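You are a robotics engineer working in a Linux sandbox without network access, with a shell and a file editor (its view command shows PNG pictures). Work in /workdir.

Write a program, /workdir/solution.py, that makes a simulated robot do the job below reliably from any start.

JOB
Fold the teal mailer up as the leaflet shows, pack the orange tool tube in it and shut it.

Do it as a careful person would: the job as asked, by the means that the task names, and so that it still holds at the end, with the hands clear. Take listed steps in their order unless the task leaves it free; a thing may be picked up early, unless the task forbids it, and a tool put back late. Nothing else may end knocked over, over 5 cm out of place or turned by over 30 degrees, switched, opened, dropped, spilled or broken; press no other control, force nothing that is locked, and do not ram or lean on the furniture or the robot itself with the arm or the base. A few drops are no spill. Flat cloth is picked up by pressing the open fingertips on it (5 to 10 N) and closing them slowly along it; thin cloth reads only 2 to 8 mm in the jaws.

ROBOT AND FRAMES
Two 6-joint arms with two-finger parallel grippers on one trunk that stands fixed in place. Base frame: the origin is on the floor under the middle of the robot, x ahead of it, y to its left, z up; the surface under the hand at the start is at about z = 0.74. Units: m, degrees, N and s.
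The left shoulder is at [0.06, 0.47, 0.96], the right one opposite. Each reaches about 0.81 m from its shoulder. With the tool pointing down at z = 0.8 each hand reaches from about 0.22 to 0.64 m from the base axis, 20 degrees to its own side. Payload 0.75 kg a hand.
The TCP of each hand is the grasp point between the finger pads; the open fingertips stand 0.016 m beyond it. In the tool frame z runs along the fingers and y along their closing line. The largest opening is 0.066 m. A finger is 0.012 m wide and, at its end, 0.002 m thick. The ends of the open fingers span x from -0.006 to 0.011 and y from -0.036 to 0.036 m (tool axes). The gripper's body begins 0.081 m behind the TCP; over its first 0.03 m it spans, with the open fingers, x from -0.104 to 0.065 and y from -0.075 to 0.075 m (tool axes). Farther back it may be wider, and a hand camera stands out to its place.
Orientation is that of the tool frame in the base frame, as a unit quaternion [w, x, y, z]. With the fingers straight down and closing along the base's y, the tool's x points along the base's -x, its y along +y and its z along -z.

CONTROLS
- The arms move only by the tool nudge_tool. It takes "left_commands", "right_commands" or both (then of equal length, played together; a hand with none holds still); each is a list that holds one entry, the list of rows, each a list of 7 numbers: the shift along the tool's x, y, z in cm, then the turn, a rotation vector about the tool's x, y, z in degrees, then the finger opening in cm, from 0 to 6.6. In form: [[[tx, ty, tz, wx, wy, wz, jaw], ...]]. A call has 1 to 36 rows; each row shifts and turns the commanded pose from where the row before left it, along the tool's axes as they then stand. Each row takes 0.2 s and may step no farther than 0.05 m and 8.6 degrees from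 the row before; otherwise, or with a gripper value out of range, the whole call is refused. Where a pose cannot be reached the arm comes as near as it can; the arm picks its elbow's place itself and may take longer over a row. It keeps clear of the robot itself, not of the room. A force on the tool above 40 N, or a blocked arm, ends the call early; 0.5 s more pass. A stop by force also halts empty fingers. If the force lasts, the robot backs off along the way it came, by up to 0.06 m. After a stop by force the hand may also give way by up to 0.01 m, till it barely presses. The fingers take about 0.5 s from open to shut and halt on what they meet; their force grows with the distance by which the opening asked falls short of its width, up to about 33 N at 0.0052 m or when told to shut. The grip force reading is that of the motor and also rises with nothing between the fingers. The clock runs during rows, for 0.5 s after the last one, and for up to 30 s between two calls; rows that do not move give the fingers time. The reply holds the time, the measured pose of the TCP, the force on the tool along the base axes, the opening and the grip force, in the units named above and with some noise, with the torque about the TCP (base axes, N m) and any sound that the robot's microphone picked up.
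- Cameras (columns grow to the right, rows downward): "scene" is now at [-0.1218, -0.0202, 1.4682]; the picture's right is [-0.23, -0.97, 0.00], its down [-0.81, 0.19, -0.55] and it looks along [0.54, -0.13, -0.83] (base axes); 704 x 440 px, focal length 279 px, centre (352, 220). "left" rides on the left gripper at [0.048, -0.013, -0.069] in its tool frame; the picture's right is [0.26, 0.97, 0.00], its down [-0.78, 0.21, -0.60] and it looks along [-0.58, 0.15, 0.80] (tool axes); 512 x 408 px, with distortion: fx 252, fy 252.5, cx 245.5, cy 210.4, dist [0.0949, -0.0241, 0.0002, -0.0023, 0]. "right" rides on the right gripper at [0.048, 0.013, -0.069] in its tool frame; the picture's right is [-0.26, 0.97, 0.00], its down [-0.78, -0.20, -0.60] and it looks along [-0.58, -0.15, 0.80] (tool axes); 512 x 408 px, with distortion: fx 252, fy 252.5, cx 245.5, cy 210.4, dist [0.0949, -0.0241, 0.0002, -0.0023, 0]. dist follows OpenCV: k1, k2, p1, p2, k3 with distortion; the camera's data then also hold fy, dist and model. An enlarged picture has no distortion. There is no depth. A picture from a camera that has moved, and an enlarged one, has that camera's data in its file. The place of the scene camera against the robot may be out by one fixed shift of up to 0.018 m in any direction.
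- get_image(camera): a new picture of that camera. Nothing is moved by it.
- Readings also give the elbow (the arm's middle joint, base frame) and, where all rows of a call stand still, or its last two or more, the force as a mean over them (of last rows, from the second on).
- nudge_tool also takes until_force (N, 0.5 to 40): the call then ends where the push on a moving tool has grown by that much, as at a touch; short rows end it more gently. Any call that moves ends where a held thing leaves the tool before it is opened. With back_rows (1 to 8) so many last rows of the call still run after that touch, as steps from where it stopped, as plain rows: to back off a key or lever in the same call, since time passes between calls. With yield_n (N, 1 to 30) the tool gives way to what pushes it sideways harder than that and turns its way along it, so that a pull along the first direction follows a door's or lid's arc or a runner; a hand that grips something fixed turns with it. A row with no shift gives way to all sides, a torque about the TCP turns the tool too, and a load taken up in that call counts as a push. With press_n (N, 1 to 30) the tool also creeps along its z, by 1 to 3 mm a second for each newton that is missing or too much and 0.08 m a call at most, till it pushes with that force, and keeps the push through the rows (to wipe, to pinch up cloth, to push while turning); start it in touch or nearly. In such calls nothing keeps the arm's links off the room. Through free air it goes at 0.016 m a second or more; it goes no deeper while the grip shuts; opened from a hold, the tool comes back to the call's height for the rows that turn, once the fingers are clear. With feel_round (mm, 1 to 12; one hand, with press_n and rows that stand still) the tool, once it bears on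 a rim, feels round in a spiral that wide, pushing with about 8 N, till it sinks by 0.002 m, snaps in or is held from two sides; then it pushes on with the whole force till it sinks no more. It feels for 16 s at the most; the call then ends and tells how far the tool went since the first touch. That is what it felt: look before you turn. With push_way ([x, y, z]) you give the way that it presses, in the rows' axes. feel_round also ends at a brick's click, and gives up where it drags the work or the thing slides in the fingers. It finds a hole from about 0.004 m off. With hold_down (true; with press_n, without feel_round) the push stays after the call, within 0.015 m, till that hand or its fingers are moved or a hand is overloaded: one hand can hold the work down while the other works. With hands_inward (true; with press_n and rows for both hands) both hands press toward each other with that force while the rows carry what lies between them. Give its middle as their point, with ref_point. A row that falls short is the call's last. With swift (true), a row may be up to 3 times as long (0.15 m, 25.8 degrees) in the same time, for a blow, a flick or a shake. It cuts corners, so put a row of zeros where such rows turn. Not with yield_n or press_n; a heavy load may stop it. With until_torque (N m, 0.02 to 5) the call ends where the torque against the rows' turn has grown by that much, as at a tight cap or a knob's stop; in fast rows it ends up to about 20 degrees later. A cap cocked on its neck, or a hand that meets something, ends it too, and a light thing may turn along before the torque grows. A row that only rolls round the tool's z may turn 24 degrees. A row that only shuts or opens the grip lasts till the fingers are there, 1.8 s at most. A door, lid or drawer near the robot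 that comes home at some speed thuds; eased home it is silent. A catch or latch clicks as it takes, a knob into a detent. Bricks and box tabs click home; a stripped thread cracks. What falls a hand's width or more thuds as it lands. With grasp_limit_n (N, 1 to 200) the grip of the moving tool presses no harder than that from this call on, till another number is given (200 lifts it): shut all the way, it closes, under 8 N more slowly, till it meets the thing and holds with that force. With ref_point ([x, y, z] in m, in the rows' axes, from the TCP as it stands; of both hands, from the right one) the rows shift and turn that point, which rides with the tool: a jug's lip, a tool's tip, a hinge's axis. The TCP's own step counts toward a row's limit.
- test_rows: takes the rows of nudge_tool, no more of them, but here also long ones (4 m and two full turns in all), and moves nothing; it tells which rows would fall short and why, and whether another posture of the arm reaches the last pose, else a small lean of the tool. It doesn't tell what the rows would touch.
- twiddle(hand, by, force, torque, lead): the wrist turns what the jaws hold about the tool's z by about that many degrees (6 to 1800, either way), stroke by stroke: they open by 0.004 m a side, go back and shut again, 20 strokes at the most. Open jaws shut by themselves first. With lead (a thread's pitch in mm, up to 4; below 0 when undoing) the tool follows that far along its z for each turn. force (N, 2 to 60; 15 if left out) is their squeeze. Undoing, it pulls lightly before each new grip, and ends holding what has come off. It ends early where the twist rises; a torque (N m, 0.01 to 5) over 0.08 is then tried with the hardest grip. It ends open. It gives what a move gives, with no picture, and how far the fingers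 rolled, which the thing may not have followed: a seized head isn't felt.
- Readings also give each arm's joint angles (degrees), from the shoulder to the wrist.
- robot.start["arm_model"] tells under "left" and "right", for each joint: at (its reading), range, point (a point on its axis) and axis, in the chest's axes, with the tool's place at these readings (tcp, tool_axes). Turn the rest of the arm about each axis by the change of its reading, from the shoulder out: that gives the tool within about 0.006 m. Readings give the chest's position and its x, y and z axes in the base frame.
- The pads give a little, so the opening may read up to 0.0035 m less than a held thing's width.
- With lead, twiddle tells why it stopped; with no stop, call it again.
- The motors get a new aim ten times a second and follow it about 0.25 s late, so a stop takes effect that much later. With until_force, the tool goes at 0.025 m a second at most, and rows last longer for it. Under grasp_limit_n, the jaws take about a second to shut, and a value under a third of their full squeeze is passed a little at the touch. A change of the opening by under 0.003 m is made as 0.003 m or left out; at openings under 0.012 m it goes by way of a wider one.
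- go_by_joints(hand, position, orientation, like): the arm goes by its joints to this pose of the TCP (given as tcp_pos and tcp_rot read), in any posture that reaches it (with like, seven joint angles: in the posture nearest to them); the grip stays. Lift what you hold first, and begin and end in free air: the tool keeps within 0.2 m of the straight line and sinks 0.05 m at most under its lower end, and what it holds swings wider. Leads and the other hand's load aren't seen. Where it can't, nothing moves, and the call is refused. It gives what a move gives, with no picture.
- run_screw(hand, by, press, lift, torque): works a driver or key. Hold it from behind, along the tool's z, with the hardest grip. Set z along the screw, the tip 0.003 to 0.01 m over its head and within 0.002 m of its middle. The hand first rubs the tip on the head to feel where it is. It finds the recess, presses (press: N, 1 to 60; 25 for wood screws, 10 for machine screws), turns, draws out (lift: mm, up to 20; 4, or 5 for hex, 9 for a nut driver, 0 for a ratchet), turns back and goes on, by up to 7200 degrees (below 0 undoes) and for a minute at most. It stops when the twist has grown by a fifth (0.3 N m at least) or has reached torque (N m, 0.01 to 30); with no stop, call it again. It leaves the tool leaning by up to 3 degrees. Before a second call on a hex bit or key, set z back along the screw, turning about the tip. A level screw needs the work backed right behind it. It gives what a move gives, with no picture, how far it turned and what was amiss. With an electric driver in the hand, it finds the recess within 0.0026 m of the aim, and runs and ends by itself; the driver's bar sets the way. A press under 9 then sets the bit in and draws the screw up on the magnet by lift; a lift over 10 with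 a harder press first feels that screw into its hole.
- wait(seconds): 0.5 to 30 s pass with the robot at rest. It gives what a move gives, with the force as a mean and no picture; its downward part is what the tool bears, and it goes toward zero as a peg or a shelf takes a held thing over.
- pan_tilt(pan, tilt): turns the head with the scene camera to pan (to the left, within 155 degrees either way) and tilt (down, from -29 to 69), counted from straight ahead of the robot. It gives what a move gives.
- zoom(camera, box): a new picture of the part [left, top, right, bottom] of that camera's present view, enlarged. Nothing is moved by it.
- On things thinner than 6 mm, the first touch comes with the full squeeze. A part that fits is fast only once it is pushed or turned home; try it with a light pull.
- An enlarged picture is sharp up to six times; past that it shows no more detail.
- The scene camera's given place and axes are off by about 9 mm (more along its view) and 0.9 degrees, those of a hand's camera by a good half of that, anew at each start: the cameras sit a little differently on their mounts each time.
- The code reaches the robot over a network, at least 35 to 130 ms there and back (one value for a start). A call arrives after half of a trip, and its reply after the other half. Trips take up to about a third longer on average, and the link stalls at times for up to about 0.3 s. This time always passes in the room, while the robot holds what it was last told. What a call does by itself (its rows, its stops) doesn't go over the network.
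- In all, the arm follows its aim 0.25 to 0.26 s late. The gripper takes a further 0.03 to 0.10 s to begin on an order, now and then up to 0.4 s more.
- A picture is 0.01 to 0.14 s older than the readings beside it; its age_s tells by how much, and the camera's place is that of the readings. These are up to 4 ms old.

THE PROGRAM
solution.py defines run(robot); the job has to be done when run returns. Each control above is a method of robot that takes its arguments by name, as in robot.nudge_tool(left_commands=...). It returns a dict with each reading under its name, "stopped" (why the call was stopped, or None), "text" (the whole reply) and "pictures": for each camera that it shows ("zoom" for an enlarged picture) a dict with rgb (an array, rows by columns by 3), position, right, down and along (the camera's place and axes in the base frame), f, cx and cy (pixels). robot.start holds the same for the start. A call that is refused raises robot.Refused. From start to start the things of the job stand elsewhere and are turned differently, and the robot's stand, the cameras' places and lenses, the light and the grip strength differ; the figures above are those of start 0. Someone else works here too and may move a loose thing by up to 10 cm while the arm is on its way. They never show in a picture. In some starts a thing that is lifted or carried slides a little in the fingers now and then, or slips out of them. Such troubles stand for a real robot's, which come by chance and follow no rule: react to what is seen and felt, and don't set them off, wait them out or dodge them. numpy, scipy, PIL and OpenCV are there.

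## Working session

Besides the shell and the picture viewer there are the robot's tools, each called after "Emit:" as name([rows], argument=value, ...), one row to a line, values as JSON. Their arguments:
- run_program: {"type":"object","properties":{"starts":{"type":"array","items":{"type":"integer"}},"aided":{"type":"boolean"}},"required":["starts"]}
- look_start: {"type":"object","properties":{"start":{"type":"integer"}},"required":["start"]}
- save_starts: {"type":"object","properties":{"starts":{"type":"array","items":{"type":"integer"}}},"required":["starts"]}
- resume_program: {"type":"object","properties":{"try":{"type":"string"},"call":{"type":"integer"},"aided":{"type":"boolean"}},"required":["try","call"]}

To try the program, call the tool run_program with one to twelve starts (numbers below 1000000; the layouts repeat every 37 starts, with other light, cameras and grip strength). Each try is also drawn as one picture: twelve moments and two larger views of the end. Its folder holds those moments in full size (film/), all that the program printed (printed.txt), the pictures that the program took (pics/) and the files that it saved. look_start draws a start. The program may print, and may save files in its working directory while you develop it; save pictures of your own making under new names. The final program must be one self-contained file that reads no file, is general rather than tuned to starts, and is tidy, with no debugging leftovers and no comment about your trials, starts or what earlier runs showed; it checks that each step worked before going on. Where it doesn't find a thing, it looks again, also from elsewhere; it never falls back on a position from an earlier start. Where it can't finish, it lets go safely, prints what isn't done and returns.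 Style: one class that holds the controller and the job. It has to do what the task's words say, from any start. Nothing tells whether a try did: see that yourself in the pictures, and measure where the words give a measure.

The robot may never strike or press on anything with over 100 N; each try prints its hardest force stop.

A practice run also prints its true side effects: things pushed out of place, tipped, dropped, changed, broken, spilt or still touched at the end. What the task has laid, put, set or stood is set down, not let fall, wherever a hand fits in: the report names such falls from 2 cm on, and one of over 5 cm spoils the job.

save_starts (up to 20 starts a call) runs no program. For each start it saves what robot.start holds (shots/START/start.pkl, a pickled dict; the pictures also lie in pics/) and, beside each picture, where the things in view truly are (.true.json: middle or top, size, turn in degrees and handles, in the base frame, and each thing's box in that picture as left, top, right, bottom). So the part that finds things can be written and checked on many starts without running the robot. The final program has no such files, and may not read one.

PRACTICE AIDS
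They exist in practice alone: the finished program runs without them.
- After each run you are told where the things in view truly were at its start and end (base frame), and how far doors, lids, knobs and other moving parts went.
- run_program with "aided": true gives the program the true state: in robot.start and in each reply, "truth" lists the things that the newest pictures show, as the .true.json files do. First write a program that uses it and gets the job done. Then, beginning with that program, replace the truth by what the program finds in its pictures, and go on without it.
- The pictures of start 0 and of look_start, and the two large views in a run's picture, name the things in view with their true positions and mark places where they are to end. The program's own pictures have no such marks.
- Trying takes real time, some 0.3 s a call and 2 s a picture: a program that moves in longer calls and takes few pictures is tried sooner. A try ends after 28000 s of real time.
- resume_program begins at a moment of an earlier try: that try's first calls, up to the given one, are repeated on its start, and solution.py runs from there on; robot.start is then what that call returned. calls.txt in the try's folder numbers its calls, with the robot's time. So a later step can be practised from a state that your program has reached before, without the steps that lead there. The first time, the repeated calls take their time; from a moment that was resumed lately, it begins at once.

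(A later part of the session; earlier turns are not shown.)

```bash
cd /workdir && sed -n 331,600p ops.py; cat job.py
```

```text
        hinge = np.array([-26, 93.5, 1.5])
        inner = hinge + 53.5 * way(outer) + 7 * way(outer + bend / 2) + s * way(outer + bend) - 2 * way(outer + bend + 90)
        if tilt is None:
            span = inner - (hinge + r * way(outer) - 2 * way(outer + 90))
            tilt, jaw = np.degrees(np.arctan2(span[2], -span[1])), np.linalg.norm(span) - 1.5
        return self.at(hand, inner, self.astride(max(tilt, 5), 11), jaw, (0, *push), finger=1)

    def fold_side(self, hand):
        self.hold(OTHER[hand], *FLOOR_HOLD)
        clicks = self.clicks
        if self.rolled(hand):
            self.reach({hand: [self.at(hand, (-26, v, z), self.astride(5, 11), 30) for v, z in ((190, 130), (90, 75))]}, near=-UPRIGHT)
            self.move({hand: [self.at(hand, (-26, 90, 23), self.astride(5, 11), 30)]}, 60)
        else:
            self.tabs[hand] = 0
            if self.angles[hand + ' outer'] < 25:
                self.raise_side(hand)
            else:
                self.reach({hand: [self.roller(hand, 25, 16, 0, (0, 0), s=75, tilt=60, jaw=50)]}, near=-UPRIGHT)
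            self.roll_side(hand)
        self.latch_side(hand)
        self.tabs[hand] += self.clicks - clicks
        self.let_go(OTHER[hand])

    def raise_side(self, hand):
        """Pry the flap's end up, reach under it and stand the outer wall up."""
        flat = lambda v, z: self.at(hand, (-10, v, z), self.astride(57, 0), 66, finger=-1)

        def way(a, tilt, gap=0, r=42):
            p = np.array([-10, 93.5, 1.5]) + turn(X, a) @ [0, r, -2.5 - gap]
            return self.at(hand, p, self.astride(tilt, 0), 66, finger=-1)

        self.pry(hand, (0, 150), 56.5, 55, self.astride(15, 0), -UPRIGHT)
        self.move({hand: [flat(235, 40)]}, 80)
        self.look(hand)
        if self.angles[hand + ' top'] + self.angles[hand + ' inner'] + 2 * self.angles[hand + ' outer'] < 5:
            raise RuntimeError(f'the {hand} flap did not come up')
        self.move({hand: [flat(222, 6)]}, 80)
        self.move({hand: [flat(205, 3), flat(190, 4), flat(170, 10), flat(150, 14), flat(135, 14)]}, 40, 1)
        self.note('under', *self.where(hand, -1), shot=1)
        self.move({hand: [way(45, 50), way(65, 44), way(84, 36)]}, 40, 5)
        self.note('up', *self.where(hand, -1), shot=1)
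        self.move({hand: [way(60, 40), way(40, 44), way(40, 44, 6), way(40, 50, 18, 125)]}, 80)
        self.note('free', shot=1)

    def roll_side(self, hand):
        """Roll the flap over the ears and down inside them."""
        way = lambda *a, **k: self.roller(hand, *a, **k)
        self.move({hand: [way(25, 16, 0, (0, 0), s=75, tilt=60, jaw=50), way(31, 16, 0, (0, 0), s=40, tilt=64, jaw=50)]}, 80)
        for a in ((58, 28, 0, (-2, 0)), (74, 48, 0, (-3, -1))):
            self.move({hand: [way(*a, s=40, tilt=64, jaw=52)]}, 40, 1, 20)
            self.note('roll', *a[:2], *self.where(hand, 1), shot=a[0] > 60)
        for a in ((85, 75, 44, (-5, -2)), (87, 110, 38, (-5, -4)), (87, 140, 25, (-5, -4)), (88, 158, 17, (-4, -1))):
            self.move({hand: [way(*a)]}, 30, 1, 20)
            self.note('roll', *a[:2], *self.where(hand, 1), shot=1)
            if self.miss(hand) > 13:
                raise RuntimeError(f'the {hand} flap has caught on the ears')

    def latch_side(self, hand):
        """Pinch the doubled wall, so that its tabs stand over their slots, then press its top till they click in."""
        def way(z, push=0, jaw=0, u=-26, v=90, tilt=5):
            return self.at(hand, (u, v, z), self.astride(tilt, 11), jaw, push * Z)

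        for enough in (9.3, 9.3, 9.8, 10.3, 10.3):
            self.move({hand: [way(20, 1)]}, 30, 3, grasp_limit_n=200)
            width = self.width(hand)
            self.note('pinch', *self.where(hand), width, shot=1)
            if width < enough:
                break
            v = 96 - width / 2      # the tabs rub on the floor; leaning the jaws outward lifts the inner wall off it
            self.move({hand: [way(21, 1, v=v, tilt=np.clip(width + 1, 13, 19))]}, 30, 2, 20)
            self.note('lean', *self.where(hand), self.width(hand), shot=1)
            self.move({hand: [way(21, 1, v=v)]}, 30, 1, 20, grasp_limit_n=8)
        self.move({hand: [way(18, -6), way(15, -17)]}, 20, 3, grasp_limit_n=10)
        self.note('shear', *self.where(hand), self.width(hand), shot=1)
        self.move({hand: [way(15, -6), way(15, 0, 26)]}, hold=1, grasp_limit_n=200)
        top = lambda z, push=0: way(z, push, 0, -15, 87.5, 8)
        self.move({hand: [way(70, 0, 26), top(68)]}, 80, 1)
        self.note('open', shot=1)
        self.move({hand: [top(57, -4), top(56, -18)]}, 30, 4)
        self.note('seated', *self.where(hand), shot=1)
        self.move({hand: [top(57), top(75)]}, 50)
        self.leave(hand, up=30)

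    # ------------------------------------------------------------ the tube

    def take_tube(self, hand, R):
        """Grip the tube across its middle."""
        place = self.tube[0]
        way = lambda back, jaw: (place + 0.011 * Z - back / 1000 * R[:, 2], R, jaw, 0 * Z)
        self.reach({hand: [way(110, 56), way(60, 56)]})
        seen = self.spot_tube(place)
        if seen and np.linalg.norm(seen[0] - place) > 0.012 and np.linalg.norm(self.doubted - place) > 0.006:
            self.doubted = place      # if it is found here again, the hand has only hidden a part of it
            raise RuntimeError('the tube may have been moved')
        self.move({hand: [way(0, 56)]}, 60, 1)
        self.move({hand: [way(0, 0)]}, hold=4)
        self.note('took', self.width(hand), shot=1)

    def carry(self, hand, way, speed=100):
        for point in way:
            if self.width(hand) < 20:
                raise RuntimeError('the tube is not in the jaws')
            self.move({hand: [point]}, speed, 1)

    def park_tube(self):
        """Carry the tube, just above the bench, out of the blank's way; the right hand passes it on if need be."""
        (place, axes), heading = self.tube, heading_of(self.tube[1])
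        leanings = sorted(product(range(0, 56, 5), (0, 8, -8, 15, -15)), key=lambda a: a[0] + 2 * abs(a[1]))
        for hand, goal in (('left', self.parking), ('right', np.array([0.38, 0.02, TABLE]))):
            for bend, (pitch, side), azimuth, swing in product(BENDS, leanings, (heading, heading + 180), (30, 0, 60, -30)):
                R = turn(axes[:, 0], side) @ lean(azimuth, pitch, azimuth + 180 * (pitch > 20))
                point = lambda p, z, part=0: (p + z / 1000 * Z, turn(Z, part * swing * SIDE[hand]) @ R, 0, 0 * Z)
                way = [point(place, 36), point(np.minimum(place, [0.45, 1, 1]), 36), point(goal, 36, 1), point(goal, 18, 1)]
                if cos(azimuth) < 0.3 and self.within_reach(hand, [point(place - 0.11 * R[:, 2], 11), point(place, 11), *way], bend):
                    self.take_tube(hand, R)
                    self.carry(hand, way)
                    self.carry(hand, [point(goal, 10, 1)], 30)
                    self.tube = goal, axes
                    tip, R, _ = self.goal[hand]
                    self.move({hand: [(tip, R, 45, 0 * Z), (tip, R, 45, 0 * Z), (tip - 0.04 * R[:, 2], R, 45, 0 * Z)]}, 80)
                    return self.leave(hand, up=40)
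        raise RuntimeError('the tube is out of reach')

    def in_box(self, u, v, z, jaw=0):
        return self.at('left', (u, v, z), lean(170, 12, -90), jaw)

    def pack_tube(self):
        """Bring the tube over the box, and see how it sits in the jaws before it goes in."""
        R = lean(0, 0, (heading_of(self.tube[1]) + 155) % 180 - 155)
        self.take_tube('left', R)
        self.carry('left', [self.rise('left', 15), self.in_box(-30, 290, 40), self.in_box(-35, 230, 90), self.in_box(-25, 0, 90)])
        tip, turned = self.true_tip('left')
        self.tube = self.tube[0], turned @ R.T @ self.tube[1]
        seen = self.spot_tube(np.array([*tip[:2], TABLE]), 1000 * (tip[2] - TABLE) - 11, self.tube[1])
        self.look()
        v = np.clip(1000 * (tip - seen[0]) @ self.axes[:, 1], -40, 40) if seen else 0
        self.note('offset', v)
        self.carry('left', [self.in_box(-20, v, 80), self.in_box(-9, v, 35)], 60)
        self.lay_tube(v)

    def centre_tube(self):
        """Shift the tube to the middle of the box, where the lid's wings and its tuck flap pass it."""
        u, v, _ = 1000 * (self.tube[0] - self.origin) @ self.axes
        self.approach({'left': [self.in_box(-40, 170, 130, 38), self.in_box(-30, v, 100, 38)]})
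        self.move({'left': [self.in_box(u - 3, v, 65, 38), self.in_box(u, v, 17, 38)]}, 50, 1)
        self.move({'left': [self.in_box(u, v, 17)]}, hold=3)
        self.carry('left', [self.in_box(u, v, 23), self.in_box(-9, 0, 23)], 30)
        self.lay_tube(0, 17)

    def lay_tube(self, v, z=14):
        self.carry('left', [self.in_box(-9, v, z)], 30)
        self.tube = self.origin, self.tube[1]
        self.note('down', *self.where('left'), shot=1)
        self.move({'left': [self.in_box(-9, v, z, 33)]}, hold=2)
        self.move({'left': [self.in_box(-12, v, 65, 33), self.in_box(-30, 0, 100, 33), self.in_box(-40, 170, 130, 33)]}, 100)
        self.leave('left', up=10)

    # ------------------------------------------------------------- the lid

    def fold_wing(self, hand):
        """With the lid's top in the other hand, sweep the wing forward with one finger and pinch it to the lid."""
        holder, R = OTHER[hand], turn(-Y, 90) @ turn(Z, -15) @ lean(90, 90)
        top = lambda v, z, jaw, push=0, u=57: self.at(holder, (u, v, z), lean(90, 38, 90), jaw, -push * Z)
        way = lambda n, out, jaw, z=122, push=0: self.at(hand, (56.5 - n, 82.5 + out, z), R, jaw, -push * Y, -1)
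        self.approach({holder: [top(140, 250, 50), top(20, 232, 50)]})
        self.move({holder: [top(-15, 167, 50)]}, 80)
        self.move({holder: [top(-15, 167, 0)]}, hold=3)
        self.move({holder: [top(-15, 167, 0, 4, 66), top(-15, 166, 0, 9, 70)]}, hold=1)
        if self.width(holder) < 1:
            raise RuntimeError('the lid is not in the jaws')
        self.holder = holder
        self.note('lid held', *self.where(holder), self.width(holder), shot=1)
        self.reach({hand: [way(-18, 120, 0, 160), way(-20, 70, 0, 135)]}, near=-UPRIGHT)
        for n, out, jaw, push in ((-18, 34, 0, 0), (2, 34, 14, 0), (16, 28, 30, 2), (24, 17, 42, 3), (25, 4, 46, 4),
                                  (22, -10, 44, 5), (15, -20, 36, 5)):
            self.move({hand: [way(n, out, jaw, push=push)]}, 35, 1)
            self.note('wing', shot=n in (24, 15))
        self.move({hand: [way(-5, -24, 0, push=3)]}, hold=3)
        self.note('pinched', self.width(hand), shot=1)
        self.robot.wait(seconds=2)
        self.move({hand: [way(14, -22, 36), way(22, 10, 40, 124), way(20, 70, 40, 140)]}, 60)
        self.leave(hand, up=30)
        self.move({holder: [top(-15, 167, 0), top(-15, 167, 30), top(20, 232, 30), top(140, 250, 30)]}, 80)
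        self.holder = None
        self.leave(holder, up=1)

    def shut_lid(self):
        self.hold('right', (-5, 90, 57), (95, 35, 90), 13)
        self.look('lid')
        lid = self.angles['lid']
        if lid < 15 and self.angles['tuck'] < 30:
            self.fold_tuck('left')
            self.tilt_lid('left')
        else:
            self.reach({'left': [self.at('left', (-10, v, 230), lean(90, 25, -90), 50) for v in (150, -10)]})
            if lid < 62:
                self.catch_lid('left', lid)
        if lid < 62:
            self.lead_lid('left')
        self.press_lid('left')
        self.let_go('right')

    def fold_tuck(self, hand):
        """Bend the tuck flap forward in the jaws; it must stay springy, for its push on the front wall keeps the lid shut."""
        def way(tuck, tool, jaw, push=0, gap=0, r=33):
            p = 109.3 * Z + r * along(tuck) + (2 + gap) * along(tuck - 90)
            return self.at(hand, p + [56.5, 20, 54.7], turn(-Y, tool) @ lean(90, 19, -90), jaw, -push * p / np.linalg.norm(p), 1)

        self.reach({hand: [self.at(hand, (50, 150, 245), lean(90, 19, -90), 40), way(0, 0, 40, gap=18, r=68)]})
        self.move({hand: [way(0, 0, 40, gap=18)]}, 80)
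        self.move({hand: [way(0, 0, 0, gap=-1)]}, hold=3)
        self.note('grip', self.width(hand), shot=1)
        if self.width(hand) < 1:
            raise RuntimeError('the tuck flap is not in the jaws')
        self.move({hand: [way(tuck, tool, 0, push) for tuck, tool, push in (
            (15, 20, 3), (40, 45, 8), (70, 65, 10), (90, 72, 12), (105, 76, 14))]}, 30, 8, 20)
        self.note('tuck', shot=1)
        self.move({hand: [way(55, 55, 0), way(50, 50, 24, gap=9), way(50, 50, 24, gap=9, r=70), way(15, 15, 0, r=70)]}, 50)
        self.note('bent', shot=1)

    def on_lid(self, hand, p, tilt, jaw, push, finger):
        """A fingertip's corner at p from the lid's crease, the tool leaning so far to the front."""
        side = np.interp(tilt, (0, 22), (30, 8))
        return self.at(hand, p + [56.5, -10, 54.7] + 5.3 * sin(side) * along(tilt), turn(-Y, tilt) @ lean(90, side, -90), jaw, push, finger)

    def wedge(self, hand, lid, tuck, push=0, gap=0, spare=0, r=35):
        """One fingertip on the lid and the other on its tuck flap, at these crease angles."""
        tilt = np.clip(lid + tuck / 2 - 90, 0, 28)
        p = 109.3 * along(lid) + r * along(lid + tuck) + (1.5 + gap) * along(lid + tuck - 90)
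        jaw = min((p @ along(lid + 90) + 1.5) / cos(lid - tilt) - 1.4 + spare, 66)
        return self.on_lid(hand, p + 0.8 * along(tilt + 90), tilt, jaw, -push * p / np.linalg.norm(p), -1)

    def tilt_lid(self, hand):
        """Get astride the upright lid's top, close its tuck flap and tip the two forward."""
        self.move({hand: [self.wedge(hand, 0, tuck, gap=6, spare=20, r=r) for tuck, r in ((21, 66), (28, 40))]}, 60)
        self.follow(hand, [self.wedge(hand, *a) for a in (
            (3, 50, 1, 0, 14, 40), (6, 66, 2, 0, 12, 40), (8, 84, 4, 0, 10, 38), (8, 100, 4, 0, 5),
            (12, 108, 4), (22, 108, 4), (33, 108, 4), (44, 110, 4))], rounds=0)
        self.note('tilted', self.width(hand), shot=1)

    def catch_lid(self, hand, lid):
        """Push a half-shut lid to a known angle with one finger, then close its tuck flap with the other."""
        way = lambda a, up=0: self.on_lid(hand, 95 * along(a) + 2 * along(a - 90) + up * Z, 0, 56, 0 * Z, 1)
        arc = np.linspace(max(lid - 20, 0), 54, 4)
        self.move({hand: [way(arc[0], 45), *map(way, arc)]}, 50, 1)
        self.note('caught', shot=1)
        self.follow(hand, [self.wedge(hand, 54, tuck, 3, r=30) for tuck in (75, 90, 103)], rounds=0)
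        self.note('closed', self.width(hand), shot=1)

    def lead_lid(self, hand):
        """Lead lid and tuck flap down together, till the flap's end is inside the front wall."""
        for lid, tuck, r in ((54, 113, 35), (61, 113, 35), (67, 111, 33), (71, 109, 30), (74, 106, 25)):
            way = self.wedge(hand, lid, tuck, 4, r=r)
            self.follow(hand, [way], rounds=1)
            self.note('shut', lid, tuck, self.width(hand) - way[2], shot=1)
            if self.miss(hand) > 12 or self.width(hand) > way[2] + 10:
                raise RuntimeError('the tuck flap has missed the box')

    def press_lid(self, hand):
        """Lift the front finger off the tuck flap and over the front wall, while the other one pushes the lid home."""
        for a, r, tilt, jaw, force in ((75, 79, 12, 36, 2), (77, 84, 5, 50, 3), (84, 86, 4, 56, 4), (90, 86, 4, 56, 9)):
            way = self.on_lid(hand, r * along(a) + 2 * along(a - 90), tilt, jaw, force * along(a + 90), 1)
            self.move({hand: [way]}, 30, 1 if a < 90 else 10, trim=0.5)
            self.note('shut', a, shot=1)
            if self.true_tip(hand)[0][2] - way[0][2] > 0.014:
                raise RuntimeError('the lid is stuck')
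        self.move({hand: [self.rise(hand, 1), self.rise(hand, 50)]}, 40)
        self.leave(hand)
from ops import *


class Job(Ops):
    def __init__(self, robot):
        self.robot, self.reply = robot, robot.start
        self.fault = dict(left=np.zeros(18), right=np.zeros(18), scene=np.zeros(6))
        self.sights, self.places, self.wide, self.pan = [], [], None, None
        self.jaw = {h: self.width(h) for h in SIDE}
        self.sent, self.goal, self.push, self.drift, self.trim = {}, {}, {}, {}, {}
        self.origin, self.axes, self.angles = np.array([0.3, 0, TABLE]), np.eye(3), dict(FLAT)
        self.end = 1      # -1 mirrors the waypoints from the back of the mailer to its front
        self.tube = self.gap = self.foot = self.wood = self.parking = None
        self.calibrated = self.packed = False
        self.overfold = dict(back=149, front=150)      # how far each end wall is pressed over
        self.stands = dict(back=0, front=0)            # the most upright that it has stood by itself
        self.doubted = np.zeros(3)                     # where the tube last seemed to have left its place
        self.holder = None                             # the hand that holds the mailer down
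        self.clicks, self.tabs, self.tries = 0, Counter(), Counter()
        self.resync()

    # ------------------------------------------------------------- the job

    def survey(self):
        for hand in SIDE:
            self.jump(hand, self.home(hand, REST))
        self.find_blank(range(-180, 180, 5))
        self.calibrate((WIDE_VIEWS, UPRIGHT))
        self.study_bench()
        self.parking = np.array([0.49, min(self.gap + 0.24, 0.41), TABLE])

    def refine(self):
        self.calibrate((WIDE_VIEWS + CLOSE_VIEWS, UPRIGHT), (FLIPPED_VIEWS, -UPRIGHT))
        self.calibrated = True

    def lane(self, edge, least):
        """The y nearest the middle at which a finger prying at this edge keeps off the gap in the bench."""
        return min((y for y in np.arange(least, 0.1, 0.002) if not -0.016 < self.gap - y - edge < 0.025), key=abs)

    def placing(self, x, y, slack=1):
        """The step that slides the mailer to this place, or None if it lies there."""
        if (np.abs(self.misplaced(x, y)) > slack * np.array([10, 6, 3])).any():
            return 'slide the mailer', lambda: self.slide(x, y), ()

    def next_step(self):
        """What to do next, going by the last look: its name, its action and the creases that it may move."""
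        angles = self.angles
        if not self.packed:
            self.tube = self.seek('tube', self.find_tube)
            u, v, _ = 1000 * (self.tube[0] - self.origin) @ self.axes
            if all(map(self.rolled, SIDE)) and abs(u) < 60 and abs(v) < 90:
                front = u - 14 - 65 * abs(self.tube[1][:, 0] @ self.axes[:, 0])
                if (abs(v) > 5.5 or front < -47) and self.tries['centre the tube'] < 3:
                    return 'centre the tube', self.centre_tube, ()
                self.packed = True
            elif np.linalg.norm(self.tube[0] - self.parking) > 0.03:
                return 'put the tube aside', self.park_tube, ()
        for end, x in (('back', np.clip(self.foot - 0.285, 0.28, 0.345)), ('front', 0.42)):
            self.stands[end] = max(self.stands[end], angles[end + ' wall'])
            if self.stands[end] < (83 if end == 'back' else 85):
                return (self.placing(x, self.lane(0.144, -0.03)) or (not self.calibrated and ('measure the arms', self.refine, ()))
                        or (f'raise the {end} wall', lambda: self.fold_wall(end), (end + ' wall', f'left {end} ear', f'right {end} ear')))
        home = 0.385, self.lane(0.2065, max(self.gap - 0.27, 0))
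        for hand, end in product(SIDE, ENDS):
            wall, ear = end + ' wall', f'{hand} {end} ear'
            if angles[ear] < 80 and angles[hand + ' outer'] < 25:
                name = f'ease the {wall} for the {ear}'
                if not 70 < angles[wall] < 89.5 and self.tries[name] < 4:
                    to = 95 if angles[wall] < 84 else 78 - 12 * self.tries[name]
                    return self.placing(*home, 1.5) or (name, lambda: self.nudge_wall(end, to), (wall,))
                return self.placing(*home, 1.5) or (f'fold the {ear}', lambda: self.fold_ear(hand, end), (ear,))
        for hand in SIDE:
            if self.rolled(hand) and self.tabs[hand] < 2 and self.tries[f'latch the {hand} side'] < 3:
                return self.placing(*home, 3) or (f'latch the {hand} side', lambda: self.fold_side(hand), (hand,))
            if not self.rolled(hand):
                name, tried = f'bring the back wall upright for the {hand} side', self.tries[f'fold the {hand} side']
                if step := self.placing(*home, 3 if tried else 1.3 if hand == 'left' else 2):
                    return step
                if angles['back wall'] < (84 if tried else 85.5) and self.tries[name] < min(2 + tried, 5):
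                    return name, lambda: self.nudge_wall('back', 94), ('back wall',)
                return f'fold the {hand} side', lambda: self.fold_side(hand), (hand,)
        for hand in SIDE:
            if angles[hand + ' wing'] < 85 and angles['lid'] < 20:
                return self.placing(*home, 2.5) or (f'fold the {hand} wing', lambda: self.fold_wing(hand), (hand + ' wing', hand))
        if not self.packed:
            return self.placing(*home, 2.5) or ('pack the tube', self.pack_tube, ())
        if angles['lid'] < 88:
            return self.placing(*home, 2.5) or ('shut the lid', self.shut_lid, ('lid',))

    def work(self):
        while step := self.next_step():
            name, act, creases = step
            self.tries[name] += 1
            self.note('STEP ' + name)
            if self.tries[name] > (24 if name == 'slide the mailer' else 7):
                raise RuntimeError(f'it is not possible to {name}')
            try:
                act()
            except (RuntimeError, self.robot.Refused) as trouble:
                print(f'While trying to {name}: {trouble}')
                self.back_off()
            self.end = 1
            self.look(*creases)
            self.note('DONE')

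    def undone(self):
        """The parts of the job that are still open, going by the last look."""
        angles = self.angles
        done = {'raising the end walls': min(self.stands.values()) >= 83,
                'folding the ears in': all(self.rolled(h) or angles[f'{h} {end} ear'] >= 80 for h, end in product(SIDE, ENDS)),
                'folding the side walls': all(map(self.rolled, SIDE)),
                'folding the wings': all(angles[h + ' wing'] >= 85 for h in SIDE),
                'packing the tube': self.packed, 'shutting the lid': angles['lid'] >= 88}
        return [part for part in done if not done[part]]


def run(robot):
    job = Job(robot)
    try:
        job.survey()
        job.work()
        print('The mailer is folded, packed and shut.')
    except (RuntimeError, robot.Refused) as trouble:
        print(f'Giving up: {trouble}. Not done: {", ".join(job.undone())}.')
        job.back_off()
```

```bash
cd /workdir && head -40 runs/092_start155/log.txt | cut -c1-260; echo ------; cat runs/092_start160/log.txt | cut -c1-260 | head -90
```

```text
#19 26s adjust 8.0 8.0 0.3
#19 26s adjust 8.0 8.0 0.3
#19 26s adjust 8.0 8.0 0.3
#20 26s bench 255.5 624.0 100.0 48.4
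#21 26s tube 522.0 200.0 28.0 126.1 true 518 199 27 z13 t0
#22 26s tube 522.0 200.0 28.0 125.4 true 518 199 27 z13 t0
#22 26s STEP put the tube aside 
#25 35s tube 522.0 200.0 28.0 122.2 true 518 199 27 z13 t0
#28 40s took 25.5 |  | M[-3  2  0] -0 t0 lerr[-2  0 -3]
#36 53s look 403 -85 -37 sh0.93 n307 M[-3  2  0] -0 t0 |
#37 53s tube 489.0 413.0 58.0 120.2 true 484 410 57 z13 t0
#37 53s STEP slide the mailer 
#41 64s look 403 -85 -37 sh0.92 n255 M[-3  2  0] -0 t0 |
#46 73s look 346 2 -1 sh0.10 n29 M[14 -7 -1] -13 t0 |
#48 73s look 361 -8 -14 sh0.89 n226 M[-1  2 -1] -0 t0 |
STOP #49 short ["left hand out of reach, approached as far as the arm can: row 7 (row 7: the arm would meet the robot's body; short by 0.004 m and 1.0 degrees)"]
#54 86s look 356 2 -4 sh0.90 n295 M[-1  2  0] -0 t0 |
#55 86s tube 489.0 413.0 58.0 120.3 true 484 410 57 z13 t0
#55 86s STEP slide the mailer 
#59 93s look 356 2 -4 sh0.90 n244 M[0 2 0] -0 t0 |
#64 99s look 345 1 -2 sh0.88 n226 M[-1  2 -1] 0 t0 |
#66 100s look 344 1 -2 sh0.89 n229 M[-1  2 -1] -0 t0 |
#68 102s look 343 1 -1 sh0.89 n234 M[ 0  2 -1] 0 t0 |
#70 104s look 342 1 -1 sh0.89 n231 M[ 0  2 -1] 0 t0 |
#75 111s look 342 1 -1 sh0.91 n295 M[-1  2  1] -0 t0 |
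#76 111s tube 489.0 413.0 58.0 120.1 true 484 410 57 z13 t0
#76 111s STEP measure the arms 
#111 172s adjust 28.0 28.0 0.9
#111 172s adjust 28.0 28.0 0.9
#111 172s adjust 28.0 28.0 0.9
#112 172s look 342 1 -1 sh0.91 n295 M[-1  2  1] -0 t0 |
#113 172s tube 486.0 413.0 56.0 123.4 true 484 410 57 z13 t0
#113 172s STEP raise the back wall 
#116 183s look 342 1 -1 sh0.92 n232 M[-1  2  1] -0 t0 |
#120 188s look 342 1 -1 sh0.92 n258 M[-1  2  0] -0 t0 |
#125 197s pry 1.1 -1.0 |  | M[-1  0  0] -0 t0
#127 201s pried  | lbe=38 | M[-1  0  0] -1 t0
#130 205s look 342 -1 -2 sh0.91 n278 M[-1  2 -1] -0 t0 | lbe=15
#134 214s under 97.0 94.0 1.9 | lbe=34 | M[-1  2  0] -0 t0 lerr[ 3  5 -1]
#136 218s up 89.7 94.9 19.8 | bw=31 lbe=23 | M[-1  2  1] -0 t0 lerr[ 4  6 -6]
------
#19 27s adjust 8.0 8.0 0.4
#19 27s adjust 8.0 8.0 0.4
#19 27s adjust 8.0 8.0 0.4
#20 27s bench 153.5 660.0 100.0 62.9
#21 27s tube 549.0 101.0 4.0 127.7 true 545 103 5 z13 t0
#22 27s tube 549.0 101.0 4.0 129.6 true 545 103 5 z13 t0
#22 27s STEP put the tube aside 
#25 36s tube 678.0 2.0 102.0 -38.9 true 545 103 5 z13 t0
#26 36s tube 678.0 5.0 102.0 -40.2 true 545 103 5 z13 t0
#29 42s took 25.6 |  | M[-2  4  0] -0 t0
#37 56s look 391 -116 -37 sh0.92 n306 M[-2  4  0] -0 t0 |
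#38 56s tube 489.0 395.0 34.0 122.8 true 485 391 35 z13 t0
#38 56s STEP slide the mailer 
#42 69s look 391 -117 -37 sh0.92 n258 M[-2  4  0] -0 t0 |
#47 78s look 359 -20 -9 sh0.88 n224 M[ 1  4 -1] -0 t0 |
#49 80s look 353 -15 -3 sh0.89 n218 M[ 1  4 -1] 0 t0 |
#51 82s look 353 -13 -2 sh0.89 n216 M[ 1  3 -1] 1 t0 |
STOP #52 short ["left hand out of reach, approached as far as the arm can: row 1 (row 1: the arm would meet the robot's body; short by 0.008 m and 1.0 degrees)"]
#57 93s look 357 -15 -0 sh0.90 n265 M[1 3 0] 0 t0 |
#58 93s tube 489.0 395.0 34.0 122.5 true 485 391 35 z13 t0
#58 93s STEP slide the mailer 
#62 100s look 356 -15 -0 sh0.89 n220 M[2 3 0] 0 t0 |
#67 106s look 352 -16 -0 sh0.90 n226 M[ 1  3 -1] 0 t0 |
#69 107s look 346 -16 0 sh0.88 n219 M[ 1  3 -1] -0 t0 |
#73 114s look 346 -16 0 sh0.91 n267 M[1 3 0] -0 t0 |
#74 114s tube 489.0 395.0 34.0 122.4 true 485 391 35 z13 t0
#74 114s STEP measure the arms 
#109 175s adjust 28.0 28.0 1.0
#109 175s adjust 28.0 28.0 1.0
#109 175s adjust 28.0 28.0 1.0
#110 175s look 346 -16 0 sh0.91 n269 M[1 3 0] -0 t0 |
#111 175s tube 486.0 392.0 34.0 121.4 true 485 391 35 z13 t0
#111 175s STEP raise the back wall 
#114 186s look 346 -16 0 sh0.92 n207 M[1 3 0] -0 t0 |
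#118 191s look 346 -16 0 sh0.91 n225 M[ 1  3 -1] -0 t0 |
#123 201s pry 1.8 -1.2 |  | M[1 1 0] -1 t0 lerr[3 0 2]
#125 205s pried  | lbe=39 | M[1 0 0] -1 t0 lerr[ 3 -1  3] rerr[-2 -3  1]
#128 209s look 346 -19 -1 sh0.92 n249 M[ 1  3 -1] -0 t0 | lbe=16
#132 219s under 98.3 94.7 2.8 | lbe=34 | M[1 3 0] -0 t0 lerr[4 6 0] rerr[-2 -3  1]
#134 222s up 91.7 95.4 19.8 | bw=29 lbe=24 | M[2 3 1] -0 t0 lerr[ 6  7 -6] rerr[-2 -3  1]
#137 226s in 100.6 80.9 3.7 | bw=13 lbe=27 | M[2 3 0] -0 t0 lerr[ 2  5 -3] rerr[-2 -3  1]
#144 234s arc 78.6 72.7 44.8 | bw=66 lbe=17 | M[1 2 0] -0 t0 lerr[ 0 -3  6] rerr[-2 -4  1]
#146 236s grip 77.3 73.4 45.1 2.7 | bw=64 lbe=17 | M[1 3 0] -0 t0 lerr[-1 -2  6] rerr[-2 -4  1]
#148 238s dragged 81.4 67.0 43.9 3.2 | bw=61 lbe=17 | M[1 0 0] -2 t0 lerr[-4 -4  5] rerr[-10   2   1]
#153 247s alone 52.0 72.3 49.4 | bw=94 lbe=16 | M[-1  3  1] -1 t0 lerr[-10  -5   6]
#154 250s saved
#154 250s tipped 23.2 74.9 35.9 2.9 lerr[-3 -2  4]
#155 250s look 363 -13 -3 sh0.75 n188 M[ 2  4 -1] -0 t0 | bw=128(133) l=7(-0) lbe=16(0) rw=-9(0)
#159 259s both 27.7 -10.2 34.7 | bw=139 lbe=-4 l=-5 rbe=-4 | M[2 4 0] -0 t0 lerr[-6 -2  1] rerr[2 0 3]
#161 261s look 360 -11 -5 sh0.86 n268 M[ 1  3 -1] 1 t0 | bw=142 l=-6 lbe=16(-15) lw=-5 rbe=-14
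#162 261s deep 143.1 25.0 -9.8 32.4 5.3 | bw=143 lbe=-16 lw=-4 l=-7 rbe=-14 | M[1 3 0] 1 t0 rerr[0 0 5]
#164 264s handed 22.2 -8.5 30.3 | bw=145 lbe=-21 rbe=-20 | M[-2  4  0] -1 t0 rerr[ 1 -1  4]
#167 270s look 357 -10 -6 sh0.75 n259 M[ 1  4 -1] -0 t0 | bw=143(147) l=5(-1) lbe=16(-26) rbe=-17(-26)
#168 270s pressed 13.0 1.5 25.9 -8.3 27.8 | bw=147 lbe=-26 rbe=-26 | M[1 4 0] -0 t0 rerr[ 3 -2  4]
#170 272s look 357 -11 -6 sh0.73 n249 M[ 1  4 -1] -0 t0 | bw=145(148) lbe=16(-28) rbe=0(-28)
#171 272s pressed 14.3 0.5 25.4 -8.3 27.3 | bw=148 lbe=-28 rbe=-28 | M[1 4 0] -0 t0 rerr[ 3 -2  4]
#173 275s look 357 -11 -6 sh0.72 n249 M[ 1  4 -1] -0 t0 | bw=145(149) lbe=16(-29) rbe=1(-29)
#174 275s pressed 14.8 0.1 25.5 -8.4 26.9 | bw=149 lbe=-29 rbe=-29 | M[1 4 0] -0 t0 rerr[ 3 -2  3]
#176 277s look 357 -11 -6 sh0.74 n256 M[ 1  3 -1] -0 t0 | bw=146(149) lbe=16(-31) rbe=1(-31)
#177 277s pressed 14.9 -0.3 25.3 -8.3 26.7 | bw=149 lbe=-31 rbe=-31 | M[1 3 0] -0 t0 rerr[ 3 -2  3]
#181 284s look 346 -11 -6 sh0.93 n285 M[ 0  4 -1] -0 t0 | bw=88 lbe=-11? rbe=-15
#182 284s tube 486.0 392.0 36.0 120.6 true 485 391 35 z13 t0
#182 284s STEP slide the mailer 
#186 295s look 345 -11 -6 sh0.93 n279 M[ 0  4 -1] -0 t0 | bw=88? lbe=-11 rbe=-16
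#191 302s look 412 -17 -1 sh0.93 n283 M[0 4 0] 0 t0 | bw=86 lbe=-11 rbe=-15
#193 304s look 421 -17 -0 sh0.93 n283 M[-1  4  0] 0 t0 | bw=86 lbe=-11 rbe=-16
#197 310s look 421 -17 -0 sh0.93 n292 M[0 4 0] 0 t0 | bw=86? lbe=-11 rbe=-15
#198 310s tube 486.0 392.0 34.0 122.6 true 485 391 35 z13 t0
#198 310s STEP raise the front wall 
#201 318s look 421 -17 -0 sh0.93 n225 M[0 4 1] 0 t0 | bw=86 lbe=-11 rbe=-15
#205 322s look 421 -16 -0 sh0.93 n244 M[ 0  3 -1] 0 t0 | bw=86 lbe=-11 rbe=-16
#210 333s pry 2.1 -3.6 | bw=85 lbe=-10 rbe=-14 | M[3 0 0] 2 t0
#212 337s pried  | bw=85 lbe=-10 lfe=37 rbe=-14 | M[ 4 -1  0] 3 t0 rerr[ 3 -4  1]
#215 341s look 425 -21 3 sh0.92 n249 M[ 0  4 -1] 0 t0 | bw=85 lfe=13 lbe=-11 rbe=-16
#219 351s under 91.5 93.6 3.2 | bw=85 fw=4 lbe=-10 lfe=34 rbe=-14 | M[0 4 0] 0 t0 lerr[3 5 1] rerr[ 3 -4  1]
#221 354s up 90.5 93.8 13.4 | bw=85 fw=24 lbe=-10 lfe=25 rbe=-14 | M[0 4 1] 0 t0 lerr[ -4   5 -12] rerr[ 3 -4  1]
#224 358s in 97.4 80.5 3.7 | bw=85 fw=15 lbe=-10 lfe=28 rbe=-14 | M[0 4 0] 0 t0 lerr[ 1  4 -3] rerr[ 3 -4  1]
#231 367s arc 75.4 74.2 44.5 | bw=84 fw=64 lbe=-10 lfe=16 rbe=-14 | M[3 4 0] -3 t0 lerr[ 3 -2  6] rerr[ 5 -3  1]
#233 368s grip 72.5 73.5 46.3 2.5 | bw=84 fw=64 lbe=-10 lfe=16 rbe=-14 | M[4 4 0] -3 t0 lerr[ 5 -2  8] rerr[ 5 -3  1]
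#238 378s alone 57.2 75.0 50.2 | bw=84 fw=82 lbe=-10 lfe=16 | M[6 7 1] -1 t0 lerr[ 5 -2  6]
#239 381s saved
#239 381s tipped 26.5 77.7 35.0 3.2
#240 381s look 426 -13 4 sh0.91 n257 M[ 0  3 -1] 0 t0 | fw=130(134) bw=78 lfe=13(-0) lbe=-10 rbe=-15
#244 388s both 26.6 20.6 32.8 | bw=75 fw=141 lbe=-11 lfe=-7 rbe=-14 rfe=-7 | M[0 5 0] 1 t0
#246 390s look 427 -10 6 sh0.88 n191 M[ 0  4 -1] 0 t0 | fw=142(147) bw=70 lfe=13(-24) lbe=-12 rfe=0(-24) rbe=-16(-14)
#247 390s deep 147.2 24.7 21.6 28.9 6.3 | bw=69 fw=148 lbe=-13 lfe=-25 rbe=-14 rfe=-24 | M[0 4 0] 0 t0 lerr[-3 -2 -1]
#249 393s handed 21.9 21.8 26.7 | bw=70 fw=150 lbe=-11 lfe=-33 rbe=-13 rfe=-33 | M[2 4 0] 0 t0
#252 398s look 429 -9 6 sh0.89 n215 M[ 0  3 -1] 0 t0 | fw=148(155) bw=70 lfe=13(-51) lbe=-11 rfe=0(-51) rbe=-15(-13)
#253 398s pressed 9.0 -5.5 22.0 22.2 23.6 | bw=70 fw=155 lbe=-11 lfe=-52 rbe=-13 rfe=-52 | M[0 3 0] 0 t0
#255 400s look 429 -9 6 sh0.89 n215 M[ 0  3 -1] -0 t0 | fw=155 bw=71 lfe=13(-58) lbe=-12 rfe=0(-58) rbe=-15(-13)
```

```bash
cd /workdir && grep -n -i -E "click|STEP (fold|latch) the (left|right) side|seated|shear" runs/092_start160/log.txt | cut -c1-240; tail -3 runs/092_start160/log.txt | cut -c1-300; cat build.py; cat endv.py
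```

```text
171:#445 699s STEP fold the left side 
189:#491 766s shear -28.2 92.7 6.0 9.5 | bw=87 fw=87 lbe=90 lfe=90 li=98 lo=90 lt=82 rbe=90 rfe=91 | M[-1  2  0] 0 t0 lerr[-2  3 -9] heard: click, click
191:#496 772s seated -16.5 87.2 54.4 | bw=88 fw=88 lbe=90 lfe=90 li=95 lo=90 lt=86 rbe=90 rfe=91 | M[-1  3  0] 0 t0
194:#502 782s STEP fold the right side 
202:#525 826s STEP fold the right side 
220:#572 890s shear -27.4 90.7 6.8 9.7 | bw=89 fw=89 lbe=90 lfe=90 li=93 lo=90 lt=86 rbe=90 rfe=90 ri=98 ro=90 rt=82 | M[0 5 0] 1 t0 rerr[-1 -1 -8] heard: click, click
222:#577 897s seated -14.8 87.9 57.7 | bw=89 fw=89 lbe=90 lfe=90 li=93 lo=90 lt=86 rbe=90 rfe=90 ri=86 ro=90 rt=95 | M[0 4 0] 1 t0
#710 1098s shut 90.0 | fw=89 lfe=90 li=93 lt=86 lw=98 l=91 rbe=90 rfe=90 ri=86 ro=90 rt=93 rw=98 t=88 | M[2 4 0] 1 t0 lerr[-2  0 -3]
#715 1109s look 395 15 -0 sh0.89 n251 M[0 3 0] 0 t0 | fw=88? bw=91? l=80? t=96? lfe=91 lbe=92(90) lo=89 lt=92(86) li=87(93) lw=96(98) rfe=90 rbe=91 ro=89 rt=92 ri=87 rw=98
#715 1109s lid 91.0
"""merge ctl/see/ops/job into the one-class file final.py"""
import re,ast,sys
HEAD='''"""Fold the teal mailer, pack the orange tube in it and shut it.

The arms are first measured against the flat blank. From then on a model of the card's panels is fitted to a new picture
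after every step, and the next step is chosen from what that shows. Each crease is bent so far past its angle that it
springs back to it.
"""
from collections import Counter
from itertools import product

import cv2
import numpy as np
from scipy.ndimage import map_coordinates
from scipy.optimize import least_squares
from scipy.spatial.transform import Rotation
'''
def parts(f):
    s=open(f).read(); s=re.sub(r'^(from|import) .*\n','',s,flags=re.M)
    top,_,rest=re.split(r'^(class \w+.*:)\n',s,flags=re.M); body,_,tail=rest.partition('\n\ndef run(')
    return top.strip('\n'),body.strip('\n'),tail
(ct,cb,_),(st,sb,_),(ot,ob,_),(jt,jb,tail)=map(parts,('ctl.py','see.py','ops.py','job.py'))
cb=cb.replace('    DROOP = 1\n\n','').replace('self.DROOP * ','')
init,_,job=jb.partition('\n\n    # ---'); job='    # ---'+job
s=HEAD+'\n'+ct+'\n\n\n'+st+'\n'+ot+'\n\n\nclass Job:\n    """The two arms, the cameras, and the steps of the job."""\n\n'+'\n\n'.join((init,cb,sb,ob,job))+'\n\n\ndef run('+tail
s=re.sub(r'^ *self\.(note|seen)\(.*\n','',s,flags=re.M)
ast.parse(s); open('final.py','w').write(s); print(len(s.split('\n')),'lines; longest',max(map(len,s.split('\n'))))
"""endv.py RUN... : per start, the close-up before the lid step and the last one -> m.png"""
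import sys,glob,os
from PIL import Image,ImageDraw
ds=[d for r in sys.argv[1:] for d in sorted(glob.glob(f'runs/{r}_start*'))]
W,H=400,250; M=Image.new('RGB',(W*len(ds),H*2))
for i,d in enumerate(ds):
    f=sorted(glob.glob(d+'/pics/*_zoom.png'),key=lambda p:int(os.path.basename(p).split('_')[0]))
    for j,p in enumerate((f[-6],f[-1])):
        im=Image.open(p).convert('RGB').resize((W,H)); ImageDraw.Draw(im).text((3,3),d[5:]+' '+os.path.basename(p),fill='red'); M.paste(im,(W*i,H*j))
M.save('m.png')
```

```bash
cd /workdir && python3 build.py && cp final.py final_v13.py && diff final_v11.py final.py | head -300
```

```text
1505 lines; longest 142
295c295
<     Also gives the mean of the first map under its solids."""
---
>     Also gives the mean of each map under its solids."""
306,307c306,307
<         scores = np.array([cv2.filter2D(vote, -1, (shape == kind + 1).astype('f4'), borderType=cv2.BORDER_CONSTANT)
<                            for kind, vote in enumerate(votes)])
---
>         masks = np.array([shape == kind + 1 for kind in range(len(votes))], 'f4')
>         scores = np.array([cv2.filter2D(vote, -1, mask, borderType=cv2.BORDER_CONSTANT) for vote, mask in zip(votes, masks)])
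310c310
<             best = scores.sum(0)[cell], (GRID[cell], axes), scores[0][cell] / (shape == 1).sum()
---
>             best = scores.sum(0)[cell], (GRID[cell], axes), scores[:, cell[0], cell[1]] / masks.sum((1, 2))
318c318
<         pose, score = cover([vote], camera, near, [(0, points) for points in corners(angles)], headings)
---
>         pose, (score,) = cover([vote], camera, near, [(0, points) for points in corners(angles)], headings)
342c342,348
<     """The pose at which the tube's body best covers what is more orange than the wood, its label white and its cap black."""
---
>     """The pose at which the tube's ends best cover what is more orange than the wood, its middle the label, its cap black.
> 
>     Also gives how well it does. Glare bleaches the body, so pale ends count too if label and cap are both there."""
>     def narrow(image, beyond=0):
>         return cv2.morphologyEx(from_above(picture, camera, image, beyond), cv2.MORPH_TOPHAT, np.ones((19, 19)))
> 
>     red, green, blue = cv2.split(picture['rgb'].astype('f4'))
344,349c350,359
<     warm = from_above(picture, camera, np.maximum(warmth(picture) * (np.abs(hue - 26) < 13) * (light > 0.3), wood + 0.05), wood)
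<     orange = np.clip((cv2.morphologyEx(warm, cv2.MORPH_TOPHAT, np.ones((19, 19))) - 0.05) / 0.08, 0, 1)
<     white, black = (from_above(picture, camera, image) for image in ((strength < 0.25) & (light > 0.35), light < 0.3))
<     solids = block((-65, -13, 0), (52, 13, 26)), block((-40, -12, 26), (32, 12, 27)), block((52, -13, 0), (65, 13, 27))
<     return cover([orange - 0.2 * white, 0.25 * np.maximum(white, orange), 0.7 * black], camera, near,
<                  [(kind, solid + lifted * Z) for kind, solid in enumerate(solids)], headings)
---
>     warm = narrow(np.maximum(warmth(picture) * (np.abs(hue - 26) < 13) * (light > 0.3), wood + 0.05), wood)
>     orange = np.clip((warm - 0.05) / 0.08, 0, 1)
>     pale = narrow((np.abs(hue - 39) < 26) & (strength > 0.17) & (light > 0.93))
>     white = narrow((red < 1.45 * blue) & (red > 0.93 * green) & (light > 0.45))
>     black = from_above(picture, camera, (green - red < 11) & (red - blue < 24) & (light < 0.4))
>     votes = np.maximum(orange, 0.35 * pale) - 0.3 * white, 0.6 * np.maximum(white, orange), 0.7 * black
>     solids = [(kind, block((start, -13, lifted), (end, 13, lifted + 26)))
>               for kind, start, end in ((0, -65, -40), (1, -40, 32), (0, 32, 52), (2, 52, 65))]
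>     pose, (ends, middle, cap) = cover(votes, camera, near, solids, headings)
>     return pose, ends + min(middle, cap, 2 * ends)
373a384,385
> BENDS = 16, 8, -90      # a wrist that is nearly straight has to spin for small moves, so ways that keep it bent come first
> LEANINGS = (90, 20, 90), (110, 32, 90), (90, 8, 90), (130, 40, 110), (55, 30, 90)      # of a hand that slides the mailer
535c547
<             stop = self.reply['stopped']
---
>             stop = self.reply['stopped'] or ('out of reach' in self.reply['text'] and 'a hand fell short of its way')
559,561c571,573
<     def within_reach(self, hand, way, near=UPRIGHT):
<         """Whether the hand can follow a way without stretching the arm or coming to a joint's end."""
<         joints = [near]
---
>     def within_reach(self, hand, way, bend):
>         """Whether the hand can follow a way without stretching the arm or coming to a joint's end, its wrist bent so far."""
>         joints = [UPRIGHT]
568c580,581
<         return joints[:, 2].min() > 35 and np.abs(joints[:, 3:]).max() < 165 and np.abs(np.diff(joints, axis=0)).max() < 110
---
>         return (joints[:, 2].min() > 35 and np.abs(joints[:, 3:]).max() < 165 and np.abs(np.diff(joints, axis=0)).max() < 110
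>                 and joints[:, 4].min() > bend)
807d819
<         view = self.picture(near + lifted / 1000 * Z + block((-0.12, -0.12, 0), (0.12, 0.12, 0.03)))
809,811c821,826
<         (place, axes), _ = search_tube(*view, near, headings, lifted, self.wood)
<         pose, score = search_tube(*view, place, heading_of(axes) + np.arange(-8, 9, 2), lifted, self.wood)
<         return pose if score > (0.28 if np.linalg.norm(pose[0] - near) < 0.035 else 0.42) else None
---
>         for margin in (0.12, 0.22):      # a wider view is exposed differently
>             view = self.picture(near + lifted / 1000 * Z + block((-margin, -margin, 0), (margin, margin, 0.03)))
>             (place, axes), _ = search_tube(*view, near, headings, lifted, self.wood)
>             pose, score = search_tube(*view, place, heading_of(axes) + np.arange(-8, 9, 2), lifted, self.wood)
>             if score > (0.35 if np.linalg.norm(pose[0] - near) < 0.035 else 0.5):
>                 return pose
903d917
<         leanings = (90, 20, 90), (110, 32, 90), (90, 8, 90), (130, 40, 110), (55, 30, 90)
905c919
<             return product([(-15, 90, 57)], ((105, 25, 90), *leanings))
---
>             return product([(-15, 90, 57)], ((105, 25, 90), *LEANINGS))
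909,910c923,924
<             return product([(0, 170, 3), (35, 170, 3), (-35, 170, 3)], leanings)
<         return product([*((u, 115, 3) for u in (0, 40, -40, 80, -80)), (170, 100, 3), (170, 60, 3)], leanings)
---
>             return product([(0, 170, 3), (35, 170, 3), (-35, 170, 3)], LEANINGS)
>         return product([*((u, 115, 3) for u in (0, 40, -40, 80, -80)), (170, 100, 3), (170, 60, 3)], LEANINGS)
912,913c926,936
<     def slide(self, x, y):
<         """Drag the mailer square to the robot at this place, with a hand on each side."""
---
>     def pick_hold(self, hand, holds, poses):
>         """The first of these places and leans from which the hand can drag the mailer through these poses, or None."""
>         for bend, (place, leaning) in product(BENDS, holds):
>             way = [self.at(hand, place + up * Z, lean(*leaning), pose=pose)
>                    for pose, up in ((poses[0], 85), *product(poses, [0]), (poses[-1], 80))]
>             nearest = min(tip[0] - 0.1 * R[0, 2] - np.abs(R[0, :2]) @ [0.022, 0.077] for tip, R, *_ in way)
>             if nearest > 0.206 and self.within_reach(hand, way, bend):      # the gripper's rail stays off the robot's deck
>                 return place, lean(*leaning)
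> 
>     def plan_slide(self, x, y):
>         """Holds and poses for a slide to this place: all of the way, else a part of it, else a part with one hand."""
918,927c941,953
<         spots = {}
<         for hand in SIDE:
<             for place, leaning in self.holds(hand):
<                 way = [self.at(hand, place, lean(*leaning), 0, -7 * Z, pose=pose) for pose in poses]
<                 nearest = min(tip[0] - 0.1 * R[0, 2] - np.abs(R[0, :2]) @ [0.022, 0.077] for tip, R, *_ in way)
<                 if nearest > 0.206 and self.within_reach(hand, way):      # the gripper's rail stays off the robot's deck
<                     spots[hand] = place, lean(*leaning)
<                     break
<             else:
<                 return self.tug(OTHER[hand], np.clip(x - start[0], -0.07, 0.07))
---
>         for count in (7, 4, 2):
>             spots = {h: self.pick_hold(h, self.holds(h), poses[:count]) for h in SIDE}
>             if all(spots.values()):
>                 return spots, poses[:count]
>         poses = [(place, self.axes) for place, _ in poses[:3]]
>         for hand in sorted(SIDE, key=lambda h: SIDE[h] * (y - start[1])):
>             if spot := self.pick_hold(hand, [*product([(20, 0, 3)], LEANINGS), *self.holds(hand)], poses):
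>                 return {hand: spot}, poses
>         raise RuntimeError('the mailer is out of reach')
> 
>     def slide(self, x, y):
>         """Drag the mailer toward this place and square to the robot, with a hand on each side."""
>         spots, poses = self.plan_slide(x, y)
930c956
<         self.move({h: [press(h, pose) for pose in poses[1:]] for h in SIDE}, 50, 2)
---
>         self.move({h: [press(h, pose) for pose in poses[1:]] for h in spots}, 50, 2)
933c959
<         for _ in range(4):
---
>         for _ in range(4 * (len(poses) == 7)):
940,948c966,968
<             self.move({h: [press(h, pose)] for h in SIDE}, 30, 2)
<         self.move({h: [(np.r_[self.true_tip(h)[0][:2], self.goal[h][0][2]], *self.stay(h)[1:])] for h in SIDE})
<         self.let_go(*SIDE)
< 
<     def tug(self, hand, dx):
<         """Shift the mailer with one hand, where the other one finds no hold on it."""
<         self.hold(hand, (-12, 60, 3), FLOOR_HOLD[1], 8)
<         self.drag(dx, hand)
<         self.let_go(hand)
---
>             self.move({h: [press(h, pose)] for h in spots}, 30, 2)
>         self.move({h: [(np.r_[self.true_tip(h)[0][:2], self.goal[h][0][2]], *self.stay(h)[1:])] for h in spots})
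>         self.let_go(*spots)
1236c1256
<             for (pitch, side), azimuth, swing in product(leanings, (heading, heading + 180), (30, 0, 60, -30)):
---
>             for bend, (pitch, side), azimuth, swing in product(BENDS, leanings, (heading, heading + 180), (30, 0, 60, -30)):
1240c1260
<                 if cos(azimuth) < 0.3 and self.within_reach(hand, [point(place - 0.11 * R[:, 2], 11), point(place, 11), *way]):
---
>                 if cos(azimuth) < 0.3 and self.within_reach(hand, [point(place - 0.11 * R[:, 2], 11), point(place, 11), *way], bend):
1267c1287
<         """Shift the tube to the middle of the box, where the lid's wings pass its ends."""
---
>         """Shift the tube to the middle of the box, where the lid's wings and its tuck flap pass it."""
1411,1413c1431,1434
<             u, v, _ = np.abs(1000 * (self.tube[0] - self.origin) @ self.axes)
<             if all(map(self.rolled, SIDE)) and u < 45 and v < 30:
<                 if v > 5.5 and self.tries['centre the tube'] < 3:
---
>             u, v, _ = 1000 * (self.tube[0] - self.origin) @ self.axes
>             if all(map(self.rolled, SIDE)) and abs(u) < 60 and abs(v) < 90:
>                 front = u - 14 - 65 * abs(self.tube[1][:, 0] @ self.axes[:, 0])
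>                 if (abs(v) > 5.5 or front < -47) and self.tries['centre the tube'] < 3:
```

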